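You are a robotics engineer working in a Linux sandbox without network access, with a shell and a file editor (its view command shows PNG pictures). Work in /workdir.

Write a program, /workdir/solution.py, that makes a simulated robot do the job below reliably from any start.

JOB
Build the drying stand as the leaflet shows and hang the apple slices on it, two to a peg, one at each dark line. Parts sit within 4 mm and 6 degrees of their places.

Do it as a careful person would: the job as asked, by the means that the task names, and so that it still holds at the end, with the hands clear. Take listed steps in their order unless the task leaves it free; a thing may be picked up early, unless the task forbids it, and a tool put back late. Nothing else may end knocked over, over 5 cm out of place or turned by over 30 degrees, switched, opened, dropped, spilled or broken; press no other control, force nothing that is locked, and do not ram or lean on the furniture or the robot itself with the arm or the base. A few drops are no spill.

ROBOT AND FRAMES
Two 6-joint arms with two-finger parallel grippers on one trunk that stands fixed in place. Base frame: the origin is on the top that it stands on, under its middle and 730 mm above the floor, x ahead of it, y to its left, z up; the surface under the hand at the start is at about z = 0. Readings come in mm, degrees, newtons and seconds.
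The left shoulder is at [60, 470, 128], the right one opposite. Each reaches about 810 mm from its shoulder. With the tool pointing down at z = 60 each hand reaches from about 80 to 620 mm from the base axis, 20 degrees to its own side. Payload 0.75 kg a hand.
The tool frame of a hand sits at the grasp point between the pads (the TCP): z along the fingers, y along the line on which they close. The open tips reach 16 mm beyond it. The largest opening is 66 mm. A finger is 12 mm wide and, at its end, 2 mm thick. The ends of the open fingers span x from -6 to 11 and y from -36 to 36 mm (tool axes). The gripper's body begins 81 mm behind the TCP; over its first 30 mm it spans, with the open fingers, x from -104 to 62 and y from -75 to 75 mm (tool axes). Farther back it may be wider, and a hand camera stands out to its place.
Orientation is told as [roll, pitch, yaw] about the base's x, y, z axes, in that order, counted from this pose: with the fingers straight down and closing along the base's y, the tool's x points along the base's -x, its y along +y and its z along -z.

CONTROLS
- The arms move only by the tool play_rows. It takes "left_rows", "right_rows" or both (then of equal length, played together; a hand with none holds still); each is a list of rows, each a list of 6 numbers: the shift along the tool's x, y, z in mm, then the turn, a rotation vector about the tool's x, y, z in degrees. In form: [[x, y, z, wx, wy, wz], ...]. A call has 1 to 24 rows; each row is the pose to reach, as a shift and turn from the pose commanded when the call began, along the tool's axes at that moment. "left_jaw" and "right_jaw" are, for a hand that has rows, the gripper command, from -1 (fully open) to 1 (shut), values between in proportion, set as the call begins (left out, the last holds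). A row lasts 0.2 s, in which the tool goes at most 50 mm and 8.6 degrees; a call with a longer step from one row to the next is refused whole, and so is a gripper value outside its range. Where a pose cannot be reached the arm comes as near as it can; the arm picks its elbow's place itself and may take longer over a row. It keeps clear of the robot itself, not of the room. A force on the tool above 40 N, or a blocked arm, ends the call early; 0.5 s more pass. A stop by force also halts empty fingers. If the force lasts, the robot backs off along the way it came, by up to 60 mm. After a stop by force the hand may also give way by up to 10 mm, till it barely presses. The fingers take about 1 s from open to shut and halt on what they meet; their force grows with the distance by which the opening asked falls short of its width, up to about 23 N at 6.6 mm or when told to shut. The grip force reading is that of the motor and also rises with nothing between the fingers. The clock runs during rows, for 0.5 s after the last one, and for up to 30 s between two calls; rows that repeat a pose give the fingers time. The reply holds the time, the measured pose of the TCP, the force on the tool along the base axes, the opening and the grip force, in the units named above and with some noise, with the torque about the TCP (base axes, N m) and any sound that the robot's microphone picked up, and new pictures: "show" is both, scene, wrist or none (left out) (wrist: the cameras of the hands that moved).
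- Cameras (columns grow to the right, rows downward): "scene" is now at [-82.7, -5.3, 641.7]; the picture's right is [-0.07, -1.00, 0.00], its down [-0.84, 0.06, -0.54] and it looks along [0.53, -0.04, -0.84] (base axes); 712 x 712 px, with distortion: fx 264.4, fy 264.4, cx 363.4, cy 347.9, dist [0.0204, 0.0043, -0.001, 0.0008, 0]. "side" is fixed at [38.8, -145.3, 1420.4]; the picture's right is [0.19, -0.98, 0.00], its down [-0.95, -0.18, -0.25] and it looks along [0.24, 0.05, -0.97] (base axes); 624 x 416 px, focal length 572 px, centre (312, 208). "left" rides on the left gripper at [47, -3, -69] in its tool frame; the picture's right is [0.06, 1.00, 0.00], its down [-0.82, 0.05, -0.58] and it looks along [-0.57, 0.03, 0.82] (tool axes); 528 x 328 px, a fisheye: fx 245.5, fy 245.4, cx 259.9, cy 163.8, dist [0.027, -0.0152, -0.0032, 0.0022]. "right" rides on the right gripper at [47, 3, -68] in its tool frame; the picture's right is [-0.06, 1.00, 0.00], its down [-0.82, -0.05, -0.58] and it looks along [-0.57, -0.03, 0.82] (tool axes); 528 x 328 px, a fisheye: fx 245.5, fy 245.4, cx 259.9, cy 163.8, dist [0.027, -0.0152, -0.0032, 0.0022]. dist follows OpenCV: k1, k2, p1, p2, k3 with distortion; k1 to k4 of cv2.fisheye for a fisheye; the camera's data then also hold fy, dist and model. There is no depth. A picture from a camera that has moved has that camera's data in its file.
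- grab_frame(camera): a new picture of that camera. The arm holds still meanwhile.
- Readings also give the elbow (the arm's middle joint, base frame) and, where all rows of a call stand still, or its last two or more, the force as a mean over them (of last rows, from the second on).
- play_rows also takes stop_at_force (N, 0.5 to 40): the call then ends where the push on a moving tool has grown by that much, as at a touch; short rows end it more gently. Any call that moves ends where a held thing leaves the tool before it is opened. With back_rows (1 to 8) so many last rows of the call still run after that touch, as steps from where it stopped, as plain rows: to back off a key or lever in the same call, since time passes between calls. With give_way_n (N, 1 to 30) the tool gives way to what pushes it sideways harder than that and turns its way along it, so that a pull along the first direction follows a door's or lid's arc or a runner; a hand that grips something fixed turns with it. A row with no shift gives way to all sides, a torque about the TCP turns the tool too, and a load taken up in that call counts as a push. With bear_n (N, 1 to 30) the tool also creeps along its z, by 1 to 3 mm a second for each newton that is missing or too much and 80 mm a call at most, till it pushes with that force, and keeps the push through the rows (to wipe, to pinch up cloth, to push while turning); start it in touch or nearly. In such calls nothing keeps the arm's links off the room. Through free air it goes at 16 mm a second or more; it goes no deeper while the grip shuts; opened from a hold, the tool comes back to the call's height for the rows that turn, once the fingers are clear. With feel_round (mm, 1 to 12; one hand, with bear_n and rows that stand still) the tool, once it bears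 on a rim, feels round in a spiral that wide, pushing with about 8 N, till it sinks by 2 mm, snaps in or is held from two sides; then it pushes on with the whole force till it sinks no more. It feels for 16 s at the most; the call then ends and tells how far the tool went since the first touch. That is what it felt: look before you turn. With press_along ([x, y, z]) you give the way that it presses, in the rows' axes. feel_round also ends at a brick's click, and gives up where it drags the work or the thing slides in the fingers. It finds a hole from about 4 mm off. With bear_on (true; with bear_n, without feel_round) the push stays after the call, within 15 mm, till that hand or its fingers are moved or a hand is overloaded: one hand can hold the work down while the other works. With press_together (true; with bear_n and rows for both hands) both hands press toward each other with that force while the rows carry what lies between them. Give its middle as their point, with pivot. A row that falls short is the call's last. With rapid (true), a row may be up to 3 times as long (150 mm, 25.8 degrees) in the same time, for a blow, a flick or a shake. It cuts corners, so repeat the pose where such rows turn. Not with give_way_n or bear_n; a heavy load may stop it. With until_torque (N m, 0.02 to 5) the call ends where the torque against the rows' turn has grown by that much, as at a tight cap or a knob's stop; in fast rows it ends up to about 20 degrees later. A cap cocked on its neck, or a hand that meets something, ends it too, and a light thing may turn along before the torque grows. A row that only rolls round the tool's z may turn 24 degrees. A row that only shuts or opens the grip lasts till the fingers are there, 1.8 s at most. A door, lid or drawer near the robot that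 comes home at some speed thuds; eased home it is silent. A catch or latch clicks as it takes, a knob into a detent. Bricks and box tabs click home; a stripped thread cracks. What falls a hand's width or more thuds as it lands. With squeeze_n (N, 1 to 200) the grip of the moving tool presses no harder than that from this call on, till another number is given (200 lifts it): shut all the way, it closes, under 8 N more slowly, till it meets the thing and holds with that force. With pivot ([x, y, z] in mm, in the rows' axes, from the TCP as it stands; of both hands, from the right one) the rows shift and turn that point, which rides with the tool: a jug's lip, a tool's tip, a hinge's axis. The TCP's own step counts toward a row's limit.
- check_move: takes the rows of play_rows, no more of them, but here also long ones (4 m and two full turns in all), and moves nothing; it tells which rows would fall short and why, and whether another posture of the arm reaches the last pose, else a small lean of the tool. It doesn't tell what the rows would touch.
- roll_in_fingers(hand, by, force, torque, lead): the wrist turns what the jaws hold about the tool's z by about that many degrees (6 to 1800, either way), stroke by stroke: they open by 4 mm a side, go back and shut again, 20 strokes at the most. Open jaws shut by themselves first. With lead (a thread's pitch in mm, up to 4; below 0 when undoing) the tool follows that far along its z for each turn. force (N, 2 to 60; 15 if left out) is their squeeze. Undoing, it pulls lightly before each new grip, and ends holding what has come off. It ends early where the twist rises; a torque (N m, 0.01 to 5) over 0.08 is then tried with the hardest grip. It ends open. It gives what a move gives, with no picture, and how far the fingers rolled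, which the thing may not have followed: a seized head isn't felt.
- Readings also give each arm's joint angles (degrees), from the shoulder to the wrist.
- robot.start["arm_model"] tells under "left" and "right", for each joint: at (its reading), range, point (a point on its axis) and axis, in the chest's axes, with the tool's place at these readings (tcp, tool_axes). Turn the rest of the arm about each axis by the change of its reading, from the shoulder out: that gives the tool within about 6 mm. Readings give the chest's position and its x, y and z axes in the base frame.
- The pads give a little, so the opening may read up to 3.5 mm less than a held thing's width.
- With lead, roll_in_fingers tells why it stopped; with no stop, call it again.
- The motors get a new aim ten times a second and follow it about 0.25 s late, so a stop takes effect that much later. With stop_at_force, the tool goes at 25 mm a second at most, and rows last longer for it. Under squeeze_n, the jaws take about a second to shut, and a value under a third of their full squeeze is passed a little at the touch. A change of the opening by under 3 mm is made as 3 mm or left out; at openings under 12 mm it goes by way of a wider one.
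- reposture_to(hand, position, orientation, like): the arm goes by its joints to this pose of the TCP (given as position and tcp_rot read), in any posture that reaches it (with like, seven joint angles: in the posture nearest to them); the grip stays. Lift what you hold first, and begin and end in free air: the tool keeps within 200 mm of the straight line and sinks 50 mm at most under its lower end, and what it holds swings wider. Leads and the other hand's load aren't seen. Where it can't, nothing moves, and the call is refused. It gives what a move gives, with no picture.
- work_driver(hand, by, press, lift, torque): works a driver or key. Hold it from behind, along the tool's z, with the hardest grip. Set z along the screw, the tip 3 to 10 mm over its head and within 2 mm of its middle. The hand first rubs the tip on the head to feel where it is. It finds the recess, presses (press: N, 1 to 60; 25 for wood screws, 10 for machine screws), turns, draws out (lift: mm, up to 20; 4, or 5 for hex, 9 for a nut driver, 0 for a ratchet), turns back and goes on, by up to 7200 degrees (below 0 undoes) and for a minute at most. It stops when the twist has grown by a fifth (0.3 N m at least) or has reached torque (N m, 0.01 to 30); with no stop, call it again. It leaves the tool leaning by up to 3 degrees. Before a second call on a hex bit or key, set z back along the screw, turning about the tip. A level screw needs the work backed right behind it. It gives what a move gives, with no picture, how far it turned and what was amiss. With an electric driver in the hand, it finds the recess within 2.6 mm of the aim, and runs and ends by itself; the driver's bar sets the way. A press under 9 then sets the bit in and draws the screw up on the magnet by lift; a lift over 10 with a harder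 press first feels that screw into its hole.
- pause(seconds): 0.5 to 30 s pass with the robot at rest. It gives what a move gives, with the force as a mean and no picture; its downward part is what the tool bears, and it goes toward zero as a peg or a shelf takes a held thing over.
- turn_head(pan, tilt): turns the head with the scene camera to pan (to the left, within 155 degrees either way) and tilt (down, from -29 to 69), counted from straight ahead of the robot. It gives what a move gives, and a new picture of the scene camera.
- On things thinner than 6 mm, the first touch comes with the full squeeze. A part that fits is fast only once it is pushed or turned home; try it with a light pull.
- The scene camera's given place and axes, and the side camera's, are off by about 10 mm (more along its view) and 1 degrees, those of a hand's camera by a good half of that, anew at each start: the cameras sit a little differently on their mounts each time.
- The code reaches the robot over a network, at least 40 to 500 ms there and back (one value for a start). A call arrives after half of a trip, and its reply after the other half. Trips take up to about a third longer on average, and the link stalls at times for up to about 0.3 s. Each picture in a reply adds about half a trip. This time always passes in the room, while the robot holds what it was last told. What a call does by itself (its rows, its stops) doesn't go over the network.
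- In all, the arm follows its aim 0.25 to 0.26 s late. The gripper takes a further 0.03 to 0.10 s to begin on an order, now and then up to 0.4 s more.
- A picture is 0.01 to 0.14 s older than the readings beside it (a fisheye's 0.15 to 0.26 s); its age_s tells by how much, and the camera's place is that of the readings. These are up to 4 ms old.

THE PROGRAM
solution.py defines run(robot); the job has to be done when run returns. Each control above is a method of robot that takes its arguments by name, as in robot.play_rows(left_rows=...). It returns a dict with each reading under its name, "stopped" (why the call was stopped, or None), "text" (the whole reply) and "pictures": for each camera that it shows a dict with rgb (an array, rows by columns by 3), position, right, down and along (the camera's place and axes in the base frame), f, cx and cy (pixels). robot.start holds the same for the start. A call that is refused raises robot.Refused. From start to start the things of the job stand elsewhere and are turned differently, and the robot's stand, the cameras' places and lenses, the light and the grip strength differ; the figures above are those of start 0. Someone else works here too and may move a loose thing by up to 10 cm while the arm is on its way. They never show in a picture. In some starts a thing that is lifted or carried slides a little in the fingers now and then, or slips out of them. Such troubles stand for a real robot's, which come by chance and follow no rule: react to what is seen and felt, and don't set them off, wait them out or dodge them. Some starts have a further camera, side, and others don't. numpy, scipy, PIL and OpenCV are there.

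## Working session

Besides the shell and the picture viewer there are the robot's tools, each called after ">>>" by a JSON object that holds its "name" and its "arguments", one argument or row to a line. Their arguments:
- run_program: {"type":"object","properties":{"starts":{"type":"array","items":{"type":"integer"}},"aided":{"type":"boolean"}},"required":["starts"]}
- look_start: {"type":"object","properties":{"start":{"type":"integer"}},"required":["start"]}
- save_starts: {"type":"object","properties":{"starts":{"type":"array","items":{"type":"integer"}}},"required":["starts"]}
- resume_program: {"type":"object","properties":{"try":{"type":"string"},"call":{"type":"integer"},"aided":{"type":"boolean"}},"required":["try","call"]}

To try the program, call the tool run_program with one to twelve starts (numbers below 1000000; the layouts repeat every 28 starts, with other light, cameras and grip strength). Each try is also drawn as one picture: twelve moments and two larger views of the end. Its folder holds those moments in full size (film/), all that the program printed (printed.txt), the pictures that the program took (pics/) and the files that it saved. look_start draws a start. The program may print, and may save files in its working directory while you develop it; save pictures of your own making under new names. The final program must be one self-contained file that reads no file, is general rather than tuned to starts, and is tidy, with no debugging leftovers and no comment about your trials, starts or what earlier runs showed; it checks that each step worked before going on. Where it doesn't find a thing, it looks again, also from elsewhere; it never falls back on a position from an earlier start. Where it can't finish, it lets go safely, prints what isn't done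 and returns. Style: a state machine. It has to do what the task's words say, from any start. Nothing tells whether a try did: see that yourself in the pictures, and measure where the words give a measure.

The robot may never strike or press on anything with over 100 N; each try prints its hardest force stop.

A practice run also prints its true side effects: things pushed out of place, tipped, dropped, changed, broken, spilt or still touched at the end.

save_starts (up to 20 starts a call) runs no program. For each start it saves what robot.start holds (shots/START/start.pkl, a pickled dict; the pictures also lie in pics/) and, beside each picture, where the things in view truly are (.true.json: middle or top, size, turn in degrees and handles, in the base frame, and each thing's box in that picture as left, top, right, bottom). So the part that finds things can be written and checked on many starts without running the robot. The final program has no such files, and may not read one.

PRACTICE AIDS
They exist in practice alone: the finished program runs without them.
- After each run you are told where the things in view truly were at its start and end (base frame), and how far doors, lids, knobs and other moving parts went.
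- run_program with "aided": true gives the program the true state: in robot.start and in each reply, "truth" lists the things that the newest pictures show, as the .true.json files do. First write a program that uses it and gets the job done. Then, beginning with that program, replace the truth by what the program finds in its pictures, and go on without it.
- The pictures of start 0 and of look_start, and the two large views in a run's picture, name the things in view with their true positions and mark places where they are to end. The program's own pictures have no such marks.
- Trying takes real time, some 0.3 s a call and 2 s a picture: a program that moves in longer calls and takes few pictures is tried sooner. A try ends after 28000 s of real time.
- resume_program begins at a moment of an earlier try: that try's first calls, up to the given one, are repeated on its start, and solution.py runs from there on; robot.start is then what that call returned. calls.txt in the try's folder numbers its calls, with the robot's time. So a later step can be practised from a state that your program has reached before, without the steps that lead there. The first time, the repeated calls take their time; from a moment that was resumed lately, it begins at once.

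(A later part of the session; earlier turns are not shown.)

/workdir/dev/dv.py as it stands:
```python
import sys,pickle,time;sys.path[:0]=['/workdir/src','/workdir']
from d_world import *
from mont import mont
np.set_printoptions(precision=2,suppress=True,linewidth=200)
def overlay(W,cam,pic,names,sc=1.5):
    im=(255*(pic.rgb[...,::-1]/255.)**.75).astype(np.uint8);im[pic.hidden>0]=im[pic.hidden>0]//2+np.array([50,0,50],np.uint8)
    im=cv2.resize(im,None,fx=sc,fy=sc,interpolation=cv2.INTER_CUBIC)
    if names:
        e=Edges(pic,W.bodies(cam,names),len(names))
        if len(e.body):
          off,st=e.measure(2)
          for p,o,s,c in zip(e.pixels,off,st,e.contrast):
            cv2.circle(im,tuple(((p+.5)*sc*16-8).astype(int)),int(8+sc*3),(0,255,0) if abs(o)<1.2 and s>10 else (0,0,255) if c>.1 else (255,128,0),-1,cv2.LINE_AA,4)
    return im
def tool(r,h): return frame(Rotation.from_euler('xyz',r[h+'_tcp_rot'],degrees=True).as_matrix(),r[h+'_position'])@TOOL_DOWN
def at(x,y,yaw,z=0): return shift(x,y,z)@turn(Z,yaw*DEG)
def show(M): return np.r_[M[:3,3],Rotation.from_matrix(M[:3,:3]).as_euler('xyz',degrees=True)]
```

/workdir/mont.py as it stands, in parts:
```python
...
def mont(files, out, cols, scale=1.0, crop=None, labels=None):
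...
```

```bash
cd /workdir; sed -n 268,310p runs/037_start146/calls.txt | tr '\n' ';' | cut -c1-1200; echo; ls runs/037_start146/pics | grep png | awk -F_ '$1>=268 && $1<=312' | tr '\n' ' '; python - <<'E'
import glob,sys
sys.path[:0]=['/workdir/dev','/workdir/src','/workdir']
from dv import *
fs=[f for f in sorted(glob.glob('/workdir/runs/037_start146/pics/*.png')) if 268<=int(f.split('/')[-1][:3])<=306 and 'scene' not in f]
mont([cv2.imread(f)[...,::-1].copy() for f in fs[:12]],'/workdir/v/a.png',3,1,labels=[f.split('/')[-1] for f in fs[:12]])
E
```

```text
268 635.1 s play_rows;269 636.9 s play_rows;270 639.3 s play_rows;271 640.3 s play_rows;272 642.9 s play_rows;273 643.9 s play_rows;274 646.4 s play_rows;275 647.5 s play_rows;276 649.2 s play_rows;277 651.2 s play_rows;278 654.1 s play_rows;279 655.0 s play_rows;280 657.8 s play_rows;281 660.6 s play_rows;282 661.6 s play_rows;283 667.6 s play_rows;284 668.6 s play_rows;285 671.1 s play_rows;286 672.6 s play_rows;287 674.0 s play_rows;288 675.8 s play_rows;289 680.4 s play_rows;290 682.2 s play_rows;291 682.6 s grab_frame;292 683.7 s grab_frame;293 690.7 s play_rows;294 691.7 s play_rows;295 694.8 s play_rows;296 695.7 s play_rows;297 701.8 s play_rows;298 704.6 s play_rows;299 705.6 s play_rows;300 728.7 s play_rows;301 729.7 s play_rows;302 731.6 s play_rows;303 732.6 s play_rows;304 737.1 s play_rows;305 738.1 s play_rows;306 760.0 s play_rows;307 761.0 s play_rows;308 761.4 s grab_frame;309 768.6 s play_rows;310 769.5 s play_rows;

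268_right.png 274_left.png 276_left.png 283_left.png 288_left.png 292_right.png 294_right.png 305_right.png 309_right.png 311_right.png 
```

View /workdir/v/a.png

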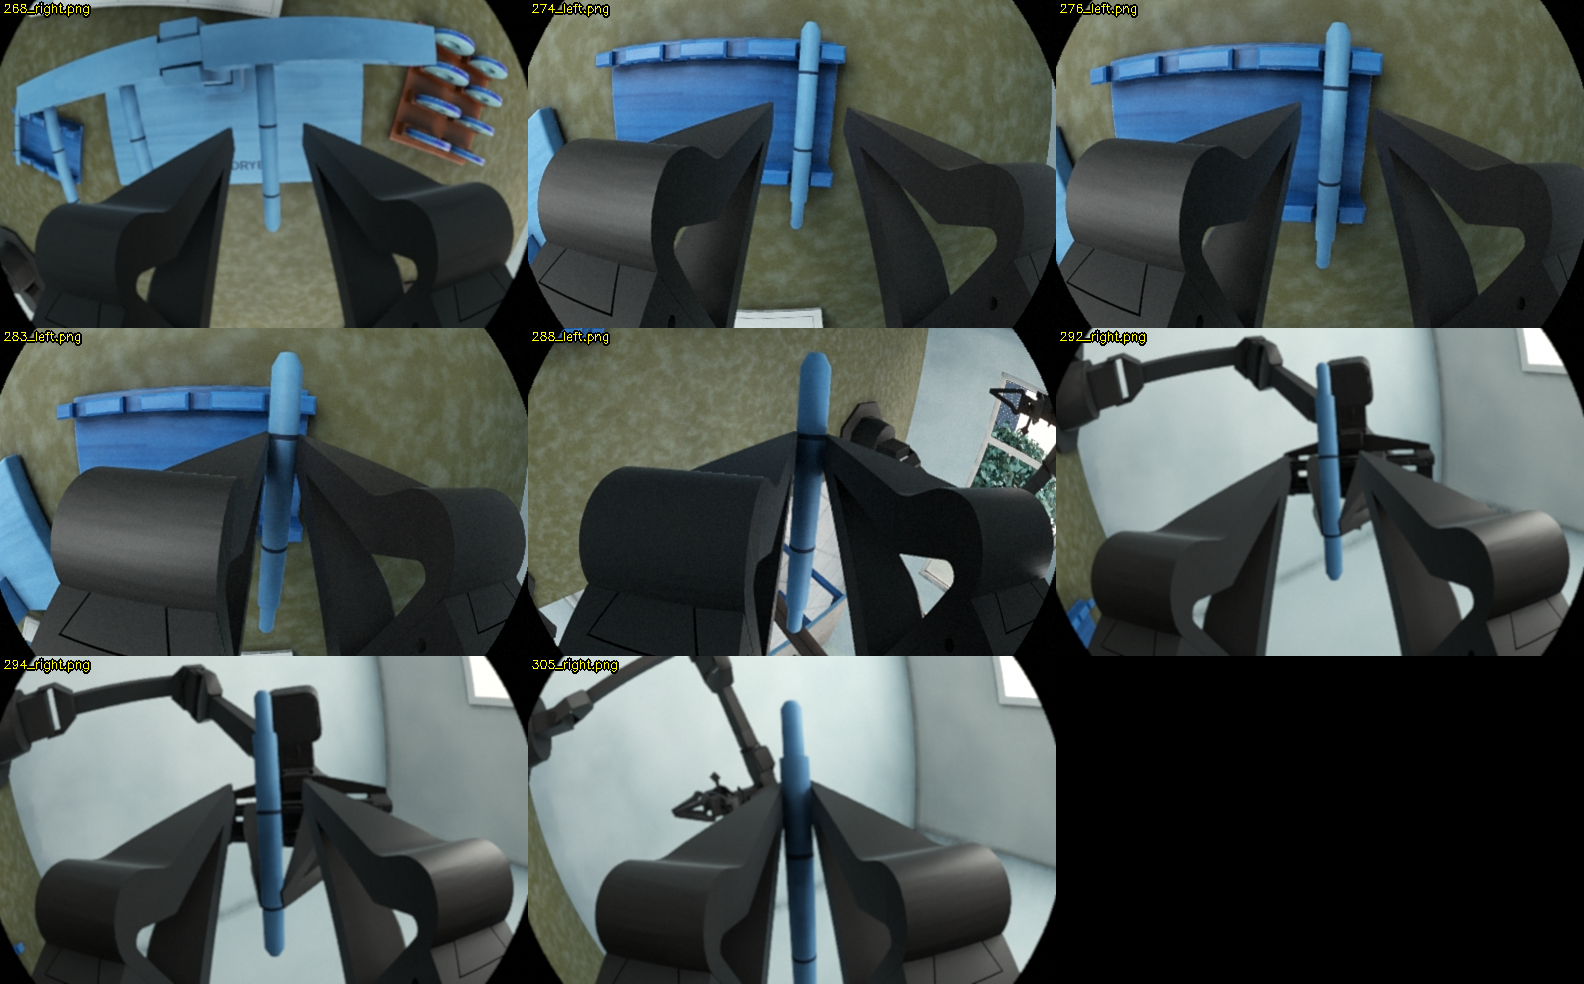

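```bash
cd /workdir; ls; wc -l src/*.py
```

```text
__pycache__
dev
mont.py
pics
runs
shots
solution.py
src
src_ctx10
src_ctx11
src_ctx12
src_ctx4
src_ctx5
src_ctx6
src_ctx7
src_ctx8
src_ctx9
start0
v
   165 src/a_geometry.py
   321 src/b_shapes.py
   224 src/c_vision.py
   211 src/d_world.py
   179 src/e_search.py
   104 src/f_plan.py
   168 src/g_arms.py
   244 src/h_grips.py
   719 src/i_job.py
  2335 total
```

```bash
cd /workdir; cat src/i_job.py
```

```text
from h_grips import *

# ---------------------------------------------------------------- the job

PARKED = {hand: shift(290, SHOULDER[hand][Y], 320) @ TOOL_DOWN for hand in HANDS}
GAZES = [dict(pan=pan, tilt=tilt) for pan, tilt in ((0, 63), (-18, 57), (18, 57), (0, 50))]
SQUEEZE = {"mast": 200, "bar": 200, "peg": 200, "slice": 5}
FOUND_YAWS = {"foot": (0, 180), "rack": (0, 90), "rest": (0, 180), "bar": (0,), "mast": range(0, 180, 30)}
STORED = {"rest": {f"peg{i}": shift(x, 55.4, 27.4) for i, x in enumerate(REST_SLOTS)},
          "rack": {f"slice{i}": shift(x, y, 37.9) for i, (x, y) in enumerate(RACK_SLOTS)}}
STORED_PLAY = {"rest": spread((1.5, 3, 0.3), (0.2, 0.01, 1.2)), "rack": spread((1, 1, 0.3), (2, 0.01, 1))}
SEATED_PLAY = {"mast": spread((0.3, 0.3, 1), (0.7, 0.7, 0.8)), "bar": spread((0.4, 0.3, 0.5), (0.8, 1, 1)),
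               "peg": spread((0.2, 1, 0.2), (1.3, 0.01, 1.3)), "slice": spread((0.7, 2, 0.4), (2, 0.01, 2))}
TIPS = {"mast": (0, 0, 0), "bar": (0, 0, -15), "peg": (0, TENON, 0), "slice": (0, 0, 0)}
GRIP_PLAY = spread((1.5, 0.4, 1.5), (1.5, 3, 1.5))
SURE, CERTAIN = 0.75, 0.85
# The support that the two ends of its peel give to a held slice, whose other edges are faint in the shade.
PEEL_CREDIT = 0.33
HOME = 1.2
STROKES = {"mast": 13, "bar": 13, "peg": 8, "slice": 11}
# A part that is in by CAUGHT may be stuck. One that is well in will stay or sink home, and is never pulled at.
CAUGHT, WELL_IN = 3, {"mast": 13, "bar": 13, "peg": 9, "slice": np.inf}
# How far toward the hand's camera a part is aimed at each try, as that camera judges range least well.
AIM_OFFSETS = (0.5, 1.6, -0.4, 2.8, -1.6, 0.8, 4, -2.8)
PLACED = (4, 6)
WELL_PLACED = collections.defaultdict(lambda: (3, 5), peg=(2.2, 5))

State = enum.Enum("State", "PREPARE SURVEY TOUR CHOOSE PICK DECIDE HAND_OVER BRING LINE_UP THREAD PUSH WITHDRAW "
                           "RELEASE CHECK ADJUST SEEK PUT_DOWN INSPECT RECOVER GIVE_UP FINISH DONE")
MOST_VISITS = collections.defaultdict(lambda: 60, {State.RECOVER: 10, State.WITHDRAW: 16, State.HAND_OVER: 8,
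                                                   State.GIVE_UP: 3, State.FINISH: 2})
WAYS_OUT = {State.GIVE_UP: State.FINISH, State.FINISH: State.DONE}
MOST_ADJUSTMENTS = 3


def lying_doubt(seat, shifts, degrees):
    """The covariance, in its own frame, of a thing that lies flat and may be shifted and turned so much."""
    into = adjoint(frame(seat[:3, :3].T))
    return into @ spread((shifts, shifts, 0.1), (0.05, 0.05, degrees)) @ into.T


def around(point, doubt):
    """A covariance that is told about a thing's point, in the thing's own frame."""
    return adjoint(shift(*point)) @ doubt @ adjoint(shift(*point)).T


def remoteness(pose):
    return np.linalg.norm(pose[:3, 3] - SHOULDER["right"])


class Job:
    """The state machine; each state is the method of its name and returns the next state."""

    def __init__(self, robot):
        self.world = World()
        self.body = Body(robot, self.world)
        self.state, self.failed, self.visits = State.PREPARE, None, collections.Counter()
        self.order, self.filled = list(PLACES), {"ground": "foot"}
        self.misses = collections.defaultdict(collections.Counter)
        self.unchecked, self.lost, self.inspected = [], [], False
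        self.goal = self.part = self.origin = self.plan = self.picture = None
        self.hand, self.grip, self.offset = None, None, np.zeros(3)
        self.engaged, self.seen_in, self.stalls = False, 0, 0

    def step(self):
        """Runs the current state. Trouble leads to recovery, and too many tries at one place to giving up."""
        self.visits[self.goal, self.state] += 1
        if self.visits[self.goal, self.state] > MOST_VISITS[self.state]:
            self.state = WAYS_OUT.get(self.state, State.GIVE_UP)
            return
        try:
            self.state = getattr(self, self.state.name.lower())()
        except (Trouble, self.body.robot.Refused, ValueError, LookupError, cv2.error) as trouble:
            print(f"Trouble in {self.state.name}: {trouble}")
            self.failed = self.state
            self.state = self.state if self.state in WAYS_OUT else State.RECOVER

    def undone(self):
        return [goal for goal in self.order
                if goal not in self.filled or goal in self.unchecked or self.misplaced(goal, PLACED)]

    # ------------------------------------------------------------ seeing

    @property
    def place(self):
        return PLACES[self.goal]

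    @property
    def base(self):
        return self.filled[self.place.on]

    def root(self, name):
        return name if self.world.parent[name] in (None, *HANDS) else self.root(self.world.parent[name])

    def unsettle(self, name, share=1):
        """Allows for a thing's having moved: within its play, or a little in the fingers or on the table."""
        world = self.world
        if world.parent[name] in HANDS:
            into = adjoint(inverse(world.seat[name]))
            doubt = into @ GRIP_PLAY @ into.T
        elif world.parent[name] is None:
            doubt = lying_doubt(world.seat[name], 2, 0.7 + 100 / SHAPES[kind_of(name)].size)
        else:
            doubt = SEATED_PLAY[kind_of(name)]
        world.loosen(name, doubt * share ** 2)

    def shake(self, name, share=1):
        for member in self.world.family(self.root(name)):
            self.unsettle(member, share)

    def look(self, hand, *names):
        """The supports for these things, and for all that is joined to them, in a new picture of the hand's camera."""
        self.picture = self.body.picture(hand + " camera")
        return {member: share for name in names for member, share in self.fit(hand + " camera", name).items()}

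    def fit(self, camera, name):
        """Matches a thing where it should be and then, till it shows well, allows for more and more play."""
        world, slide = self.world, None
        edge_on = kind_of(name) == "slice" and world.parent[name] in HANDS
        if edge_on:
            slide = slice_slide(self.picture, inverse(world.pose(camera)) @ world.pose(name))
        if slide is not None:
            world.seat[name] = world.seat[name] @ shift(*slide)
            self.unsettle(name, slide.any())
        start, best = world.state(), (-1, None, {})
        for share in (0, 1) if edge_on else (0, 1, 3):
            world.restore(start)
            self.shake(name, share)
            found = world.match(camera, self.picture, world.family(self.root(name)))
            if slide is not None:
                found[name] = found.get(name, 0) + PEEL_CREDIT
            merit = self.evidence(name, found, name != self.part) - 0.06 * share
            best = max(best, (merit, world.state(), found), key=lambda entry: entry[0])
            if best[0] >= SURE:
                break
        world.restore(best[1])
        return best[2]

    def expect(self, hand, *names):
        """Raises trouble unless each thing shows where it should; for one out of view, what it stands on must."""
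        support = self.look(hand, *names)
        for name in names:
            if self.evidence(name, support, name != self.part) < IN_PLACE:
                raise Trouble(f"the {name} is not where it should be")

    def evidence(self, name, support, indirect=True):
        """The support for a thing; if it is out of view and that will do, for the nearest thing that bears it."""
        if name in support or not indirect:
            return support.get(name, 0)
        return self.evidence(self.world.parent[name], support) if self.world.parent[name] else SURE

    def find_socket(self, camera, picture):
        """Matches the bare foot, turned round if that fits clearly better: only its socket tells the two ways apart."""
        world = self.world
        support = world.match(camera, picture, ["foot"]).get("foot", 0)
        for _ in range(2):
            kept, needed = world.state(), max(support + 0.08, SURE)
            world.turn_round("foot")
            support = world.match(camera, picture, ["foot"]).get("foot", 0)
            if support < needed:
                world.restore(kept)
                break

    def fit_leaflet(self, camera, picture, doubt):
        """Fits the leaflet, whose shape is known too roughly for the cameras to learn from it."""
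        seat = self.world.seat["leaflet"]
        self.world.put("leaflet", None, seat, lying_doubt(seat, doubt, doubt / 6))
        self.recall("leaflet", picture, self.world.pose(camera))

    def recall(self, name, picture, eye):
        """The support for a thing in a picture that was taken from this pose."""
        self.world.put("memory", None, eye, spread(1, 0.2))
        return self.world.match("memory", picture, [name], 0.4).get(name, 0)

    def views(self, point, distance, sides):
        """Brings a free hand's camera to look at a point from each side in turn, and yields that hand."""
        for side in sides:
            for hand in sorted({*HANDS} - {self.hand}, key=lambda hand: np.linalg.norm(point - SHOULDER[hand])):
                if self.world.opening[hand] < OPEN - 6:
                    self.body.grip(hand, OPEN)
                tool = plan_view(self.world, hand, point, distance, side)
                if tool is not None:
                    self.park(OTHER[hand])
                    self.body.travel(hand, tool)
                    yield hand
                    break

    def misplaced(self, goal, limits=None):
        limits = limits or WELL_PLACED[PLACES[goal].kind]
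        distance, angle = gap(PLACES[goal].seat, self.world.seat[self.filled[goal]])
        return distance > limits[0] or angle > limits[1]

    def locate(self, hand):
        """The support for the part on its base: at its seat or, if that fits clearly better, along the way in."""
        world, place = self.world, self.place
        support = self.look(hand, self.part).get(self.part, 0)
        if support < CERTAIN and not world.children(self.part):
            start = world.state()
            outs = (4, 8, 12, 17) if place.kind != "slice" else (-8, -4, 4, 8) if support >= IN_PLACE else range(-34, 35, 5)
            seats = [shift(*place.out * out) @ place.seat for out in outs]
            other = world.choose(hand + " camera", self.picture, self.part, self.base, seats, SEATED_PLAY[place.kind])
            if other.get(self.part, 0) > min(CERTAIN, max(support + 0.25, IN_PLACE)) and other[self.part] > support + 0.1:
                return other[self.part]
            world.restore(start)
        return support

    def lose(self, name):
        """Notes that a part, and all that it bore, has to be sought."""
        world = self.world
        for member in world.family(name):
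            if world.parent[member] not in STORED:
                world.put(member, None, world.pose(member), spread(1, 1))
            self.filled = {goal: part for goal, part in self.filled.items() if part != member}
            self.lost += [member] * (member not in self.lost)
        self.unchecked = [goal for goal in self.unchecked if goal in self.filled]

    # ------------------------------------------------------------ moving

    def park(self, hand):
        if gap(self.world.pose(hand), PARKED[hand])[0] > 40:
            self.body.travel(hand, PARKED[hand])

    def take(self):
        """Comes up to the part, looking on the way, and shuts the fingers on it. Tells what it sat on, and how."""
        world, body, name, hand, grip = self.world, self.body, self.part, self.plan.hand, self.plan.grip
        hold = self.plan.copy @ grip.pose
        body.grip(hand, grip.opening)
        body.travel(hand, world.pose(name) @ hold @ shift(z=-60))
        self.expect(hand, name)
        body.slide(hand, world.pose(name) @ hold @ shift(z=-25))
        self.expect(hand, name)
        body.slide(hand, world.pose(name) @ hold @ shift(z=-8))
        body.settle(hand, world.pose(name) @ hold, within=(1.5, 1, 1.5))
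        body.relax(hand)
        if not self.holds(hand, grip):
            raise Trouble(f"the fingers missed the {name}")
        self.shake(name, 0.5)
        origin = world.parent[name], world.seat[name]
        world.put(name, hand, inverse(grip.pose), np.zeros((6, 6)))
        self.unsettle(name)
        self.hand, self.grip, self.offset, self.inspected = hand, grip, np.zeros(3), False
        return origin

    def holds(self, hand, grip):
        """Shuts the fingers and tells whether they stop at the part's width."""
        for _ in range(2):
            self.body.grip(hand, 0, SQUEEZE[kind_of(self.part)])
        return -4 < self.world.opening[hand] - grip.width < 3

    def let_go(self, parent, seat, doubt):
        """Opens the fingers, takes it that the part now sits so, and backs off."""
        hand = self.hand
        self.body.relax(hand)
        self.body.grip(hand, self.grip.opening)
        self.world.put(self.part, parent, seat, doubt)
        self.hand, self.engaged = None, False
        self.body.slide(hand, self.world.pose(hand) @ shift(z=-60))

    def way_on(self):
        """The best plan for the held part, as it now sits in the fingers."""
        world, misses = self.world, self.misses[self.goal]
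        self.grip = self.grip._replace(pose=inverse(world.seat[self.part]))
        return plan_putting(world, self.hand, self.part, self.grip, self.place, world.pose(self.base), misses)

    def aim(self, out):
        """The tool pose that holds the part so far out from its seat."""
        return (self.world.pose(self.base) @ shift(*self.offset) @ way_in(self.place, self.plan.copy, self.plan.slant, out)
                @ inverse(self.world.seat[self.part]))

    def from_seat(self, name):
        """Where something is from the place's seat: how far out along the way in, and its offset across that."""
        offset = (inverse(self.world.pose(self.base)) @ self.world.pose(name) - self.place.seat)[:3, 3]
        return offset @ self.place.out, offset - self.place.out * (offset @ self.place.out)

    def tip(self):
        """The end of the held part that meets the place first, in the tool's frame and with the place's axes."""
        return self.world.seat[self.part] @ inverse(self.plan.copy) @ shift(*TIPS[self.place.kind])

    def creep(self, out):
        """Brings the part on to so far out, and tells by how much its tip is then off the way in."""
        along, tool, tip = abs(self.place.out), self.aim(out), self.tip()
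        self.body.creep(self.hand, tool, tip, np.r_[0.15 + 0.85 * along, (0.7 + along) * DEG])
        return np.linalg.norm((inverse(tool @ tip) @ self.world.pose(self.hand) @ tip)[:3, 3] * (1 - along))

    def note_miss(self):
        self.misses[self.goal].update([self.hand, (self.hand, self.grip.sort)])

    def engage(self, out):
        """Notes that the part meets its place, so far out, and returns the state that brings it home."""
        self.engaged, self.seen_in, self.stalls, self.failed = True, self.place.depth - out, 0, None
        return State.THREAD if self.place.kind == "slice" else State.PUSH
< truncated lines 292-429 >
... @ world.pose(self.hand))
        self.expect(self.hand, self.part)
        return State.DECIDE

    def decide(self):
        """Chooses between bringing the held part, passing it to the other hand and putting it down."""
        self.plan = self.way_on()
        if np.isinf(self.plan.cost):
            return State.PUT_DOWN
        return State.BRING if self.plan.hand == self.hand else State.HAND_OVER

    def hand_over(self):
        """Holds the part out before the trunk, where the other hand takes it."""
        world, body, giver, held = self.world, self.body, self.hand, self.grip
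        meeting = plan_meeting(world, giver, self.part, held, self.plan.grip)
        if meeting is None:
            return State.PUT_DOWN
        body.travel(giver, meeting[0])
        body.relax(giver)
        self.unsettle(self.part, 0.5)
        self.expect(giver, self.part)
        self.plan = self.plan._replace(copy=meeting[1])
        self.take()
        body.grip(giver, held.opening)
        body.slide(giver, world.pose(giver) @ shift(z=-60))
        self.park(giver)
        self.expect(self.hand, self.part)
        return State.DECIDE

    def bring(self):
        """Carries the part to just before its place, and checks that both are as expected."""
        self.body.travel(self.hand, self.aim(self.place.depth + STAND_OFF[self.plan.slant]))
        self.unsettle(self.part, 0.5 if self.place.kind == "slice" else 1)
        self.expect(self.hand, self.base, self.part)
        return State.LINE_UP

    def line_up(self):
        """Comes up to the place from straight ahead, so that no joint has to turn back at the last."""
        body, hand, depth = self.body, self.hand, self.place.depth
        toward_camera = unit(self.from_seat(hand + " camera")[1])
        self.offset = toward_camera * AIM_OFFSETS[self.misses[self.goal][hand] % len(AIM_OFFSETS)]
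        body.slide(hand, self.aim(depth + 14))
        self.unsettle(self.part, 0.2)
        self.expect(hand, self.base, self.part)
        body.slide(hand, self.aim(depth + 7), free=False)
        self.creep(depth + 5)
        self.unsettle(self.part, 0.2)
        self.expect(hand, self.base, self.part)
        for out in (3, 2, 1):
            if self.creep(depth + out) < (1.5 if self.place.kind == "slice" else 0.7):
                break
        return self.engage(depth)

    def thread(self):
        """Leads a slice just over the end of its peg and, once it is seen to be on, along to its line."""
        self.offset, just_on = np.zeros(3), self.place.depth - STROKES["slice"]
        if self.from_seat(self.part)[0] > just_on:
            self.body.slide(self.hand, self.aim(just_on), 5)
            if self.gauge() > just_on + 5.5:
                return State.WITHDRAW
        self.body.slide(self.hand, self.aim(6), 8)
        self.shake(self.base)
        self.expect(self.hand, self.base)
        self.body.settle(self.hand, self.aim(0), self.tip(), 1.3 + abs(self.place.out))
        return State.RELEASE

    def push(self):
        """Makes one stroke, short enough not to tip the stand, and looks how far the part got."""
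        place, (before, _) = self.place, self.from_seat(self.part)
        target = max(min(before, place.depth + 1) - STROKES[place.kind], -3)
        tool = self.aim(target)
        if before > place.depth - 1 and not self.stalls:
            self.creep(target)
        else:
            self.body.slide(self.hand, tool, 3, False)
        after, stalled = self.gauge(), max(target + 4.5, 3)
        if stalled < after < place.depth + (0.3 if place.kind == "peg" else 4):
            self.wiggle(tool)
            after = self.gauge()
        self.stalls = self.stalls + 1 if after > min(stalled, before - 1) else 0
        if after < (3 if self.stalls else HOME):
            return State.RELEASE
        if self.stalls < 2 and after < place.depth - 0.3:
            return State.PUSH
        return State.WITHDRAW

    def withdraw(self):
        """Draws the part straight back for a new try, but lets go of one that is well in or that doesn't come free."""
        world, body, hand, place = self.world, self.body, self.hand, self.place
        if self.seen_in > (CAUGHT if self.failed is State.WITHDRAW else WELL_IN[place.kind]):
            return State.RELEASE
        self.engaged, self.failed = self.seen_in > CAUGHT, None
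        way = world.pose(self.base)[:3, :3] @ place.out
        body.relax(hand)
        body.slide(hand, shift(*way * max(place.depth + 8 - self.from_seat(self.part)[0], 8)) @ world.pose(hand), 5, False)
        self.engaged &= place.kind == "peg"
        self.note_miss()
        out = self.gauge()
        if self.seen_in > CAUGHT:
            return self.engage(out)
        self.engaged = False
        body.slide(hand, shift(*way * max(place.depth + STAND_OFF[self.plan.slant] - out, 5)) @ world.pose(hand))
        return State.LINE_UP if self.way_on().hand == hand else State.DECIDE

    def release(self):
        """Lets go, a slice only once it rests on its peg, and looks whether the part sits at its place."""
        hand, place, (out, _) = self.hand, self.place, self.from_seat(self.part)
        if place.kind == "slice" and self.failed is not State.RELEASE:
            self.body.slide(hand, shift(z=-HANG) @ self.world.true_tool(hand, self.body.drives[hand].aim), 4)
        self.filled[self.goal], self.failed = self.part, None
        self.unchecked.append(self.goal)
        self.shake(self.base)
        self.let_go(self.base, shift(*place.out * out * (place.out[Z] == 0)) @ place.seat,
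                    SEATED_PLAY[place.kind] + spread(out * place.out[Z] * UP, 0))
        if self.locate(hand) >= IN_PLACE and not self.misplaced(self.goal):
            self.unchecked.pop()
        return State.CHOOSE

    def check(self):
        """Looks from other sides at a part that did not show at its place."""
        world, self.goal = self.world, self.unchecked[0]
        self.part, pose = self.filled[self.goal], world.pose(self.base) @ self.place.seat
        middle, sightings = carry(pose, [SHAPES[self.place.kind].middle])[0], []
        sides = [pose[:3, :3] @ side for side in ((0.8, -0.5, 1), (-0.8, -0.5, 1), (0, -0.2, 1))]
        for hand in self.views(middle, 190, sides):
            world.put(self.part, self.base, self.place.seat, SEATED_PLAY[self.place.kind] * 2)
            support = self.locate(hand)
            if support >= IN_PLACE:
                sightings.append((support, self.misplaced(self.goal), world.seat[self.part]))
                if support >= CERTAIN and not sightings[-1][1]:
                    break
        if not sightings and self.failed is not State.CHECK:
            raise Trouble(f"the {self.part} doesn't show at its place")
        self.unchecked.pop(0)
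        if not sightings:
            self.lose(self.part)
            return State.CHOOSE
        _, misplaced, seat = max(sightings, key=lambda sighting: sighting[0] - 0.08 * sighting[1])
        world.put(self.part, self.base, seat, SEATED_PLAY[self.place.kind])
        mendable = not world.children(self.part) and self.visits[self.goal, State.ADJUST] < MOST_ADJUSTMENTS
        return State.ADJUST if misplaced and mendable else State.CHOOSE

    def adjust(self):
        """Takes a part again where it sits, to bring it right home."""
        self.plan = plan_retaking(self.world, self.part, self.place, self.world.pose(self.base))
        if np.isinf(self.plan.cost):
            return State.CHOOSE
        self.unchecked.append(self.goal)
        self.park(OTHER[self.plan.hand])
        self.take()
        del self.filled[self.unchecked.pop()]
        state = self.engage(self.from_seat(self.part)[0])
        self.gauge()
        return state

    def inspect(self):
        """Looks the whole stand over; parts that don't show at their places get a closer check."""
        pose, seen = self.world.pose("bar"), set()
        for hand in self.views(carry(pose, [(0, -60, 0)])[0], 280, [pose[:3, :3] @ (x, -0.5, 1) for x in (-0.5, 0.5)]):
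            self.shake("bar", 0.5)
            seen |= {name for name, share in self.look(hand, "bar").items()
                     if share >= (IN_PLACE if self.world.children(name) else SURE)}
        self.unchecked = [goal for goal in self.order
                          if goal in self.filled and (self.filled[goal] not in seen or self.misplaced(goal))]
        self.inspected = True
        return State.CHOOSE

    # ------------------------------------------------------------ states: when something has gone wrong

    def recover(self):
        """Finds out what the fingers still hold, and gets both hands clear."""
        world, body = self.world, self.body
        for hand in HANDS:
            body.relax(hand)
        if self.hand and not self.holds(self.hand, self.grip):
            pose = world.pose(self.part)
            height = (world.pose(self.origin[0]) @ self.origin[1])[Z, 3]
            world.put(self.part, None, shift(z=height - pose[Z, 3]) @ pose, spread(1, 1))
            self.hand, self.engaged = None, False
        if self.engaged:
            return State.RELEASE if self.failed is State.RELEASE else State.WITHDRAW
        if self.failed in (State.SURVEY, State.SEEK):
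            body.robot.turn_head(**GAZES[self.visits[self.goal, State.RECOVER] % len(GAZES)])
        if self.hand and self.failed in (State.BRING, State.LINE_UP):
            self.note_miss()
        if not self.hand and self.part and self.part not in self.filled.values():
            self.lose(self.part)
        for hand in sorted(HANDS, key=lambda hand: hand == self.hand):
            if hand != self.hand:
                body.grip(hand, min(max(world.opening[hand], 16) + 8, OPEN))
                if Space(world, hand, world.opening[hand]).clearance(solve(hand, world.pose(hand))) < TRAVEL_MARGIN:
                    body.slide(hand, world.pose(hand) @ shift(z=-50))
            self.park(hand)
        if self.hand:
            self.unsettle(self.part, 2)
            if self.look(self.hand, self.part).get(self.part, 0) < IN_PLACE:
                return State.PUT_DOWN
            if self.visits[self.goal, State.RECOVER] % 3 == 0:
                self.unchecked += [self.place.on] * (self.place.on in PLACES)
                return State.PUT_DOWN
        return State.SURVEY

    def seek(self):
        """Looks from three sides for a lost part: where it was last, then wherever the head sees its like."""
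        world, name = self.world, self.lost[0]
        kind, known = kind_of(name), [other for other in world.things() if other not in self.lost]
        for hand in HANDS:
            self.park(hand)
        overview = Search(self.body.picture("scene"), world.pose("scene"))
        overview.blank_for(kind, world, known)
        for guess in [world.pose(name)] + find([overview], kind, resting(kind), 2)[:4]:
            spot, searches = carry(guess, [SHAPES[kind].middle])[0] * (1, 1, 0) + 30 * UP, []
            sides = (turn(Z, RANDOM.uniform(0, 2) + np.array([0, 2.1, 4.2])) @ (0.6, 0, 1, 0))[:, :3]
            for hand in self.views(spot, 190 + 1.3 * SHAPES[kind].size, sides):
                if self.look(hand, *STORED, "foot").get(name, 0) >= SURE:
                    self.lost.remove(name)
                    return State.CHOOSE
                searches.append(Search(self.picture, world.pose(hand + " camera")))
                searches[-1].blank_for(kind, world, known)
            if len(searches) > 1 and self.identify(name, searches, spot):
                self.lost.remove(name)
                return State.CHOOSE
        raise Trouble(f"the {name} is nowhere to be seen")

    def identify(self, name, searches, near):
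        """Fits a part at each likely pose, and keeps the best if two of the pictures bear it out."""
        world, kind = self.world, kind_of(name)
        shape, known = SHAPES[kind], [other for other in world.things() if other not in self.lost]
        start, best = world.state(), (IN_PLACE + 0.05, None)

        def likely(pose):
            return world.has_room(kind, pose, known) and sum(search.has_colour(shape, pose) for search in searches) > 1

        for loose in (0, 1):
            poses = [*filter(likely, find(searches, kind, resting(kind), 8, loose, near))]
            for pose, flip in itertools.product(poses[:6], FLIPS[kind]):
                world.restore(start)
                doubt = spread(3, 4) if loose else lying_doubt(pose @ flip, 2, 3)
                doubt = doubt + spread(0.04 * np.ptp(shape.bounds, axis=0), 0.3)
                world.put(name, None, pose @ flip, around(shape.middle, doubt))
                supports = [self.recall(name, search.picture, search.eye) for search in searches * 2][len(searches):]
                if likely(world.seat[name]):
                    best = max(best, (np.mean(sorted(supports)[-2:]), world.seat[name]), key=lambda entry: entry[0])
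        world.restore(start)
        if best[1] is not None:
            world.put(name, None, best[1], around(shape.middle, spread(2, 2)))
        return best[1] is not None

    def put_down(self):
        """Sets the held part down to be taken anew: where it came from or, if that doesn't show, on a free spot."""
        world, body, hand = self.world, self.body, self.hand
        home = world.pose(self.origin[0]) @ self.origin[1]
        for homes in ([home], []):
            pose = plan_laying(world, hand, self.part, self.grip, homes)
            if pose is None:
                raise Trouble(f"there is no place to put the {self.part} down")
            parent = self.origin[0] if self.origin[0] in STORED and gap(pose, home)[0] < 1 else None
            seat = inverse(world.pose(parent)) @ pose
            body.travel(hand, shift(z=LIFT) @ pose @ inverse(world.seat[self.part]))
            if not parent or max(self.look(hand, parent).values(), default=SURE) >= IN_PLACE:
                break
        tool = world.pose(parent) @ seat @ inverse(world.seat[self.part])
        body.settle(hand, shift(z=24) @ tool)
        body.slide(hand, tool, 4)
        self.let_go(parent, seat, STORED_PLAY.get(parent, spread(1, 1)))
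        self.lose(self.part)
        return State.CHOOSE

    def give_up(self):
        """Leaves the held part in its place if it is well in, and otherwise puts it down."""
        if self.engaged and self.failed is not State.GIVE_UP:
            self.withdraw()
        if self.engaged:
            self.release()
        if self.hand:
            self.put_down()
        return State.FINISH

    def finish(self):
        """Takes the hands clear of the stand."""
        for hand in {*HANDS} - {self.hand}:
            self.park(hand)
        return State.DONE


def run(robot):
    job = Job(robot)
    while job.state is not State.DONE:
        job.step()
    undone = job.undone()
    print("Not done: " + ", ".join(undone) if undone else "The stand is built and all slices hang at their lines.")
```

```bash
cd /workdir; sed -n 288,432p src/i_job.py
```

```text
    def engage(self, out):
        """Notes that the part meets its place, so far out, and returns the state that brings it home."""
        self.engaged, self.seen_in, self.stalls, self.failed = True, self.place.depth - out, 0, None
        return State.THREAD if self.place.kind == "slice" else State.PUSH

    def gauge(self):
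        """Looks how far out the part still is after it has touched its place; once in, it keeps to the line it found."""
        self.shake(self.base)
        self.unsettle(self.part, 0.3)
        self.expect(self.hand, self.base, self.part)
        out, across = self.from_seat(self.part)
        self.seen_in = self.place.depth - out
        if self.place.kind == "peg" and self.seen_in > 4:
            self.offset = np.clip(across, -2.5, 2.5)
        return out

    def wiggle(self, tool):
        """Circles the pushed part about the way in, and twists a peg as far as the arm may, to free it from the rim."""
        world, seat = self.world, self.world.seat[self.part] @ inverse(self.plan.copy)
        across, postures = np.cross(self.place.out, (1, 0, 0)), []
        for phase in np.linspace(0, 4 * np.pi, 25):
            size = min(phase, 4 * np.pi - phase, 2) / 2
            sway = shift(*1.5 * size * (np.cos(phase) * across + (np.sin(phase), 0, 0)))
            for degrees in (10, 6, 3, 0) if self.place.kind == "peg" else (0,):
                joints = world.joints_for(self.hand, tool @ seat @ sway @ turn(Y, degrees * DEG * np.sin(phase / 2))
                                          @ inverse(seat))
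                if leeway(joints) > 3:
                    break
            postures.append(joints)
        self.body.follow(self.hand, postures, 12 if self.place.kind == "peg" else 2, False)

    # ------------------------------------------------------------ states: getting to know the table

    def prepare(self):
        """Learns where each hand's camera sits from the fingers in its picture, and clears the head's view."""
        world, body, start = self.world, self.body, self.body.robot.start
        world.put("scene", "head", np.eye(4), HEAD_MOUNT)
        for hand in HANDS:
            picture = Picture(start["pictures"][hand])
            world.put(hand + " camera", hand, inverse(read_tool(start, hand)) @ picture.pose, CAMERA_MOUNT)
            world.match(hand + " camera", picture, [hand])
        for hand in HANDS:
            body.anchor(hand, solve(hand, shift(*world.pose(hand)[:2, 3], PARKED[hand][Z, 3]) @ TOOL_DOWN))
            body.slide(hand, PARKED[hand], 40)
        body.robot.turn_head(**GAZES[0])
        return State.SURVEY

    def survey(self):
        """Finds, from the head, all that is not known yet or has been moved."""
        world, picture = self.world, self.body.picture("scene")
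        astray = [name for name in FOUND_YAWS if name not in world.seat or world.parent[name] is None
                  and world.match("scene", picture, world.family(name)).get(name, 1) < IN_PLACE]
        for name in {"mast", "bar"} & {*astray} & {*world.seat}:
            astray.remove(name)
            self.lose(name)
        search = Search(picture, world.pose("scene"))
        outline = search.table_outline()
        search.keep_to(outline)
        if "leaflet" not in world.seat:
            leaflet = search.leaflet()
            if leaflet is None:
                raise Trouble("the leaflet is nowhere to be seen")
            world.lay_table(outline)
            world.put("leaflet", None, leaflet, spread(1, 1))
        search.blank(world, [name for name in world.things() if self.root(name) not in astray + self.lost])
        for name in astray:
            old = world.seat.get(name)
            found = find([search], name, LYING[name][:1])
            if not found:
                raise Trouble(f"the {name} is nowhere to be seen")
            seats = [found[0] @ turn(Z, yaw * DEG) for yaw in FOUND_YAWS[name]]
            if old is not None:
                seats = [min(seats + [seat @ HALF_TURNS[1] for seat in seats], key=lambda seat: gap(old, seat)[1])]
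            for child, seat in STORED.get(name, {}).items() if old is None else ():
                world.put(child, name, seat, STORED_PLAY[name])
            world.choose("scene", picture, name, None, seats, lying_doubt(found[0], 20, 12 if name == "mast" else 3))
            search.eye = world.pose("scene")
            search.blank(world, world.family(name))
        if not world.children("foot"):
            self.find_socket("scene", picture)
        if self.goal:
            return State.CHOOSE
        self.fit_leaflet("scene", picture, 20)
        return State.TOUR

    def tour(self):
        """Looks at the things from close by, which also teaches the arms' errors."""
        world, body = self.world, self.body
        for hand, sights in (("left", ("rest", "foot", "rest")), ("right", ("rack", "foot", "bar", "foot"))):
            for number, name in enumerate(sights):
                point = world.pose(name)[:3, 3] + 20 * UP
                side = unit(SHOULDER[hand] - point) * (0.6, 0.6, 0) + UP + turn(Z, 2.0 * number)[:3, 0] * 0.5
                tool = plan_view(world, hand, point, 230 if number else 320, side)
                if tool is None:
                    continue
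                body.travel(hand, tool)
                camera, seat = hand + " camera", world.seat[name]
                picture = body.picture(camera)
                if name == "foot":
                    self.find_socket(camera, picture)
                elif number:
                    world.match(camera, picture, world.family(name))
                else:
                    seats = [seat @ turn(Z, yaw * DEG) for yaw in FOUND_YAWS[name]]
                    world.choose(camera, picture, name, None, seats, lying_doubt(seat, 8, 2))
                for other in FOUND_YAWS:
                    if other != name:
                        world.match(camera, picture, world.family(other))
                self.fit_leaflet(camera, picture, 10)
                picture.hidden[:] = 0
                world.match(camera, picture, [hand])
            self.park(hand)
        self.order = working_order(world.pose("foot"))
        return State.CHOOSE

    # ------------------------------------------------------------ states: one part after the other

    def choose(self):
        """Settles what is in doubt first; then takes the next empty place, with a look over the stand between stages."""
        if self.hand:
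            return State.DECIDE
        if self.unchecked or self.lost:
            return State.CHECK if self.unchecked else State.SEEK
        for self.goal in self.order:
            if self.goal not in self.filled:
                first_slice = self.place.kind == "slice" and "slice" not in map(kind_of, self.filled.values())
                return State.INSPECT if first_slice and not self.inspected else State.PICK
        return State.FINISH if self.inspected else State.INSPECT

    def pick(self):
        """Lifts the nearest spare part that can be brought to the place; strays go first."""
        world = self.world
        spare = [name for name in world.things() if kind_of(name) == self.place.kind and name not in self.filled.values()]
        for name in sorted(spare, key=lambda name: (world.parent[name] in STORED, remoteness(world.pose(name)))):
            self.part, self.plan = name, plan_picking(world, name, self.place, world.pose(self.base), self.misses[self.goal])
            if np.isfinite(self.plan.cost):
                break
        else:
            raise Trouble(f"no hand can bring a {self.place.kind} to the {self.goal}")
        self.park(OTHER[self.plan.hand])
        self.origin = self.take()
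        self.body.slide(self.hand, shift(z=LIFT) @ world.pose(self.hand))
        self.expect(self.hand, self.part)
        return State.DECIDE
```

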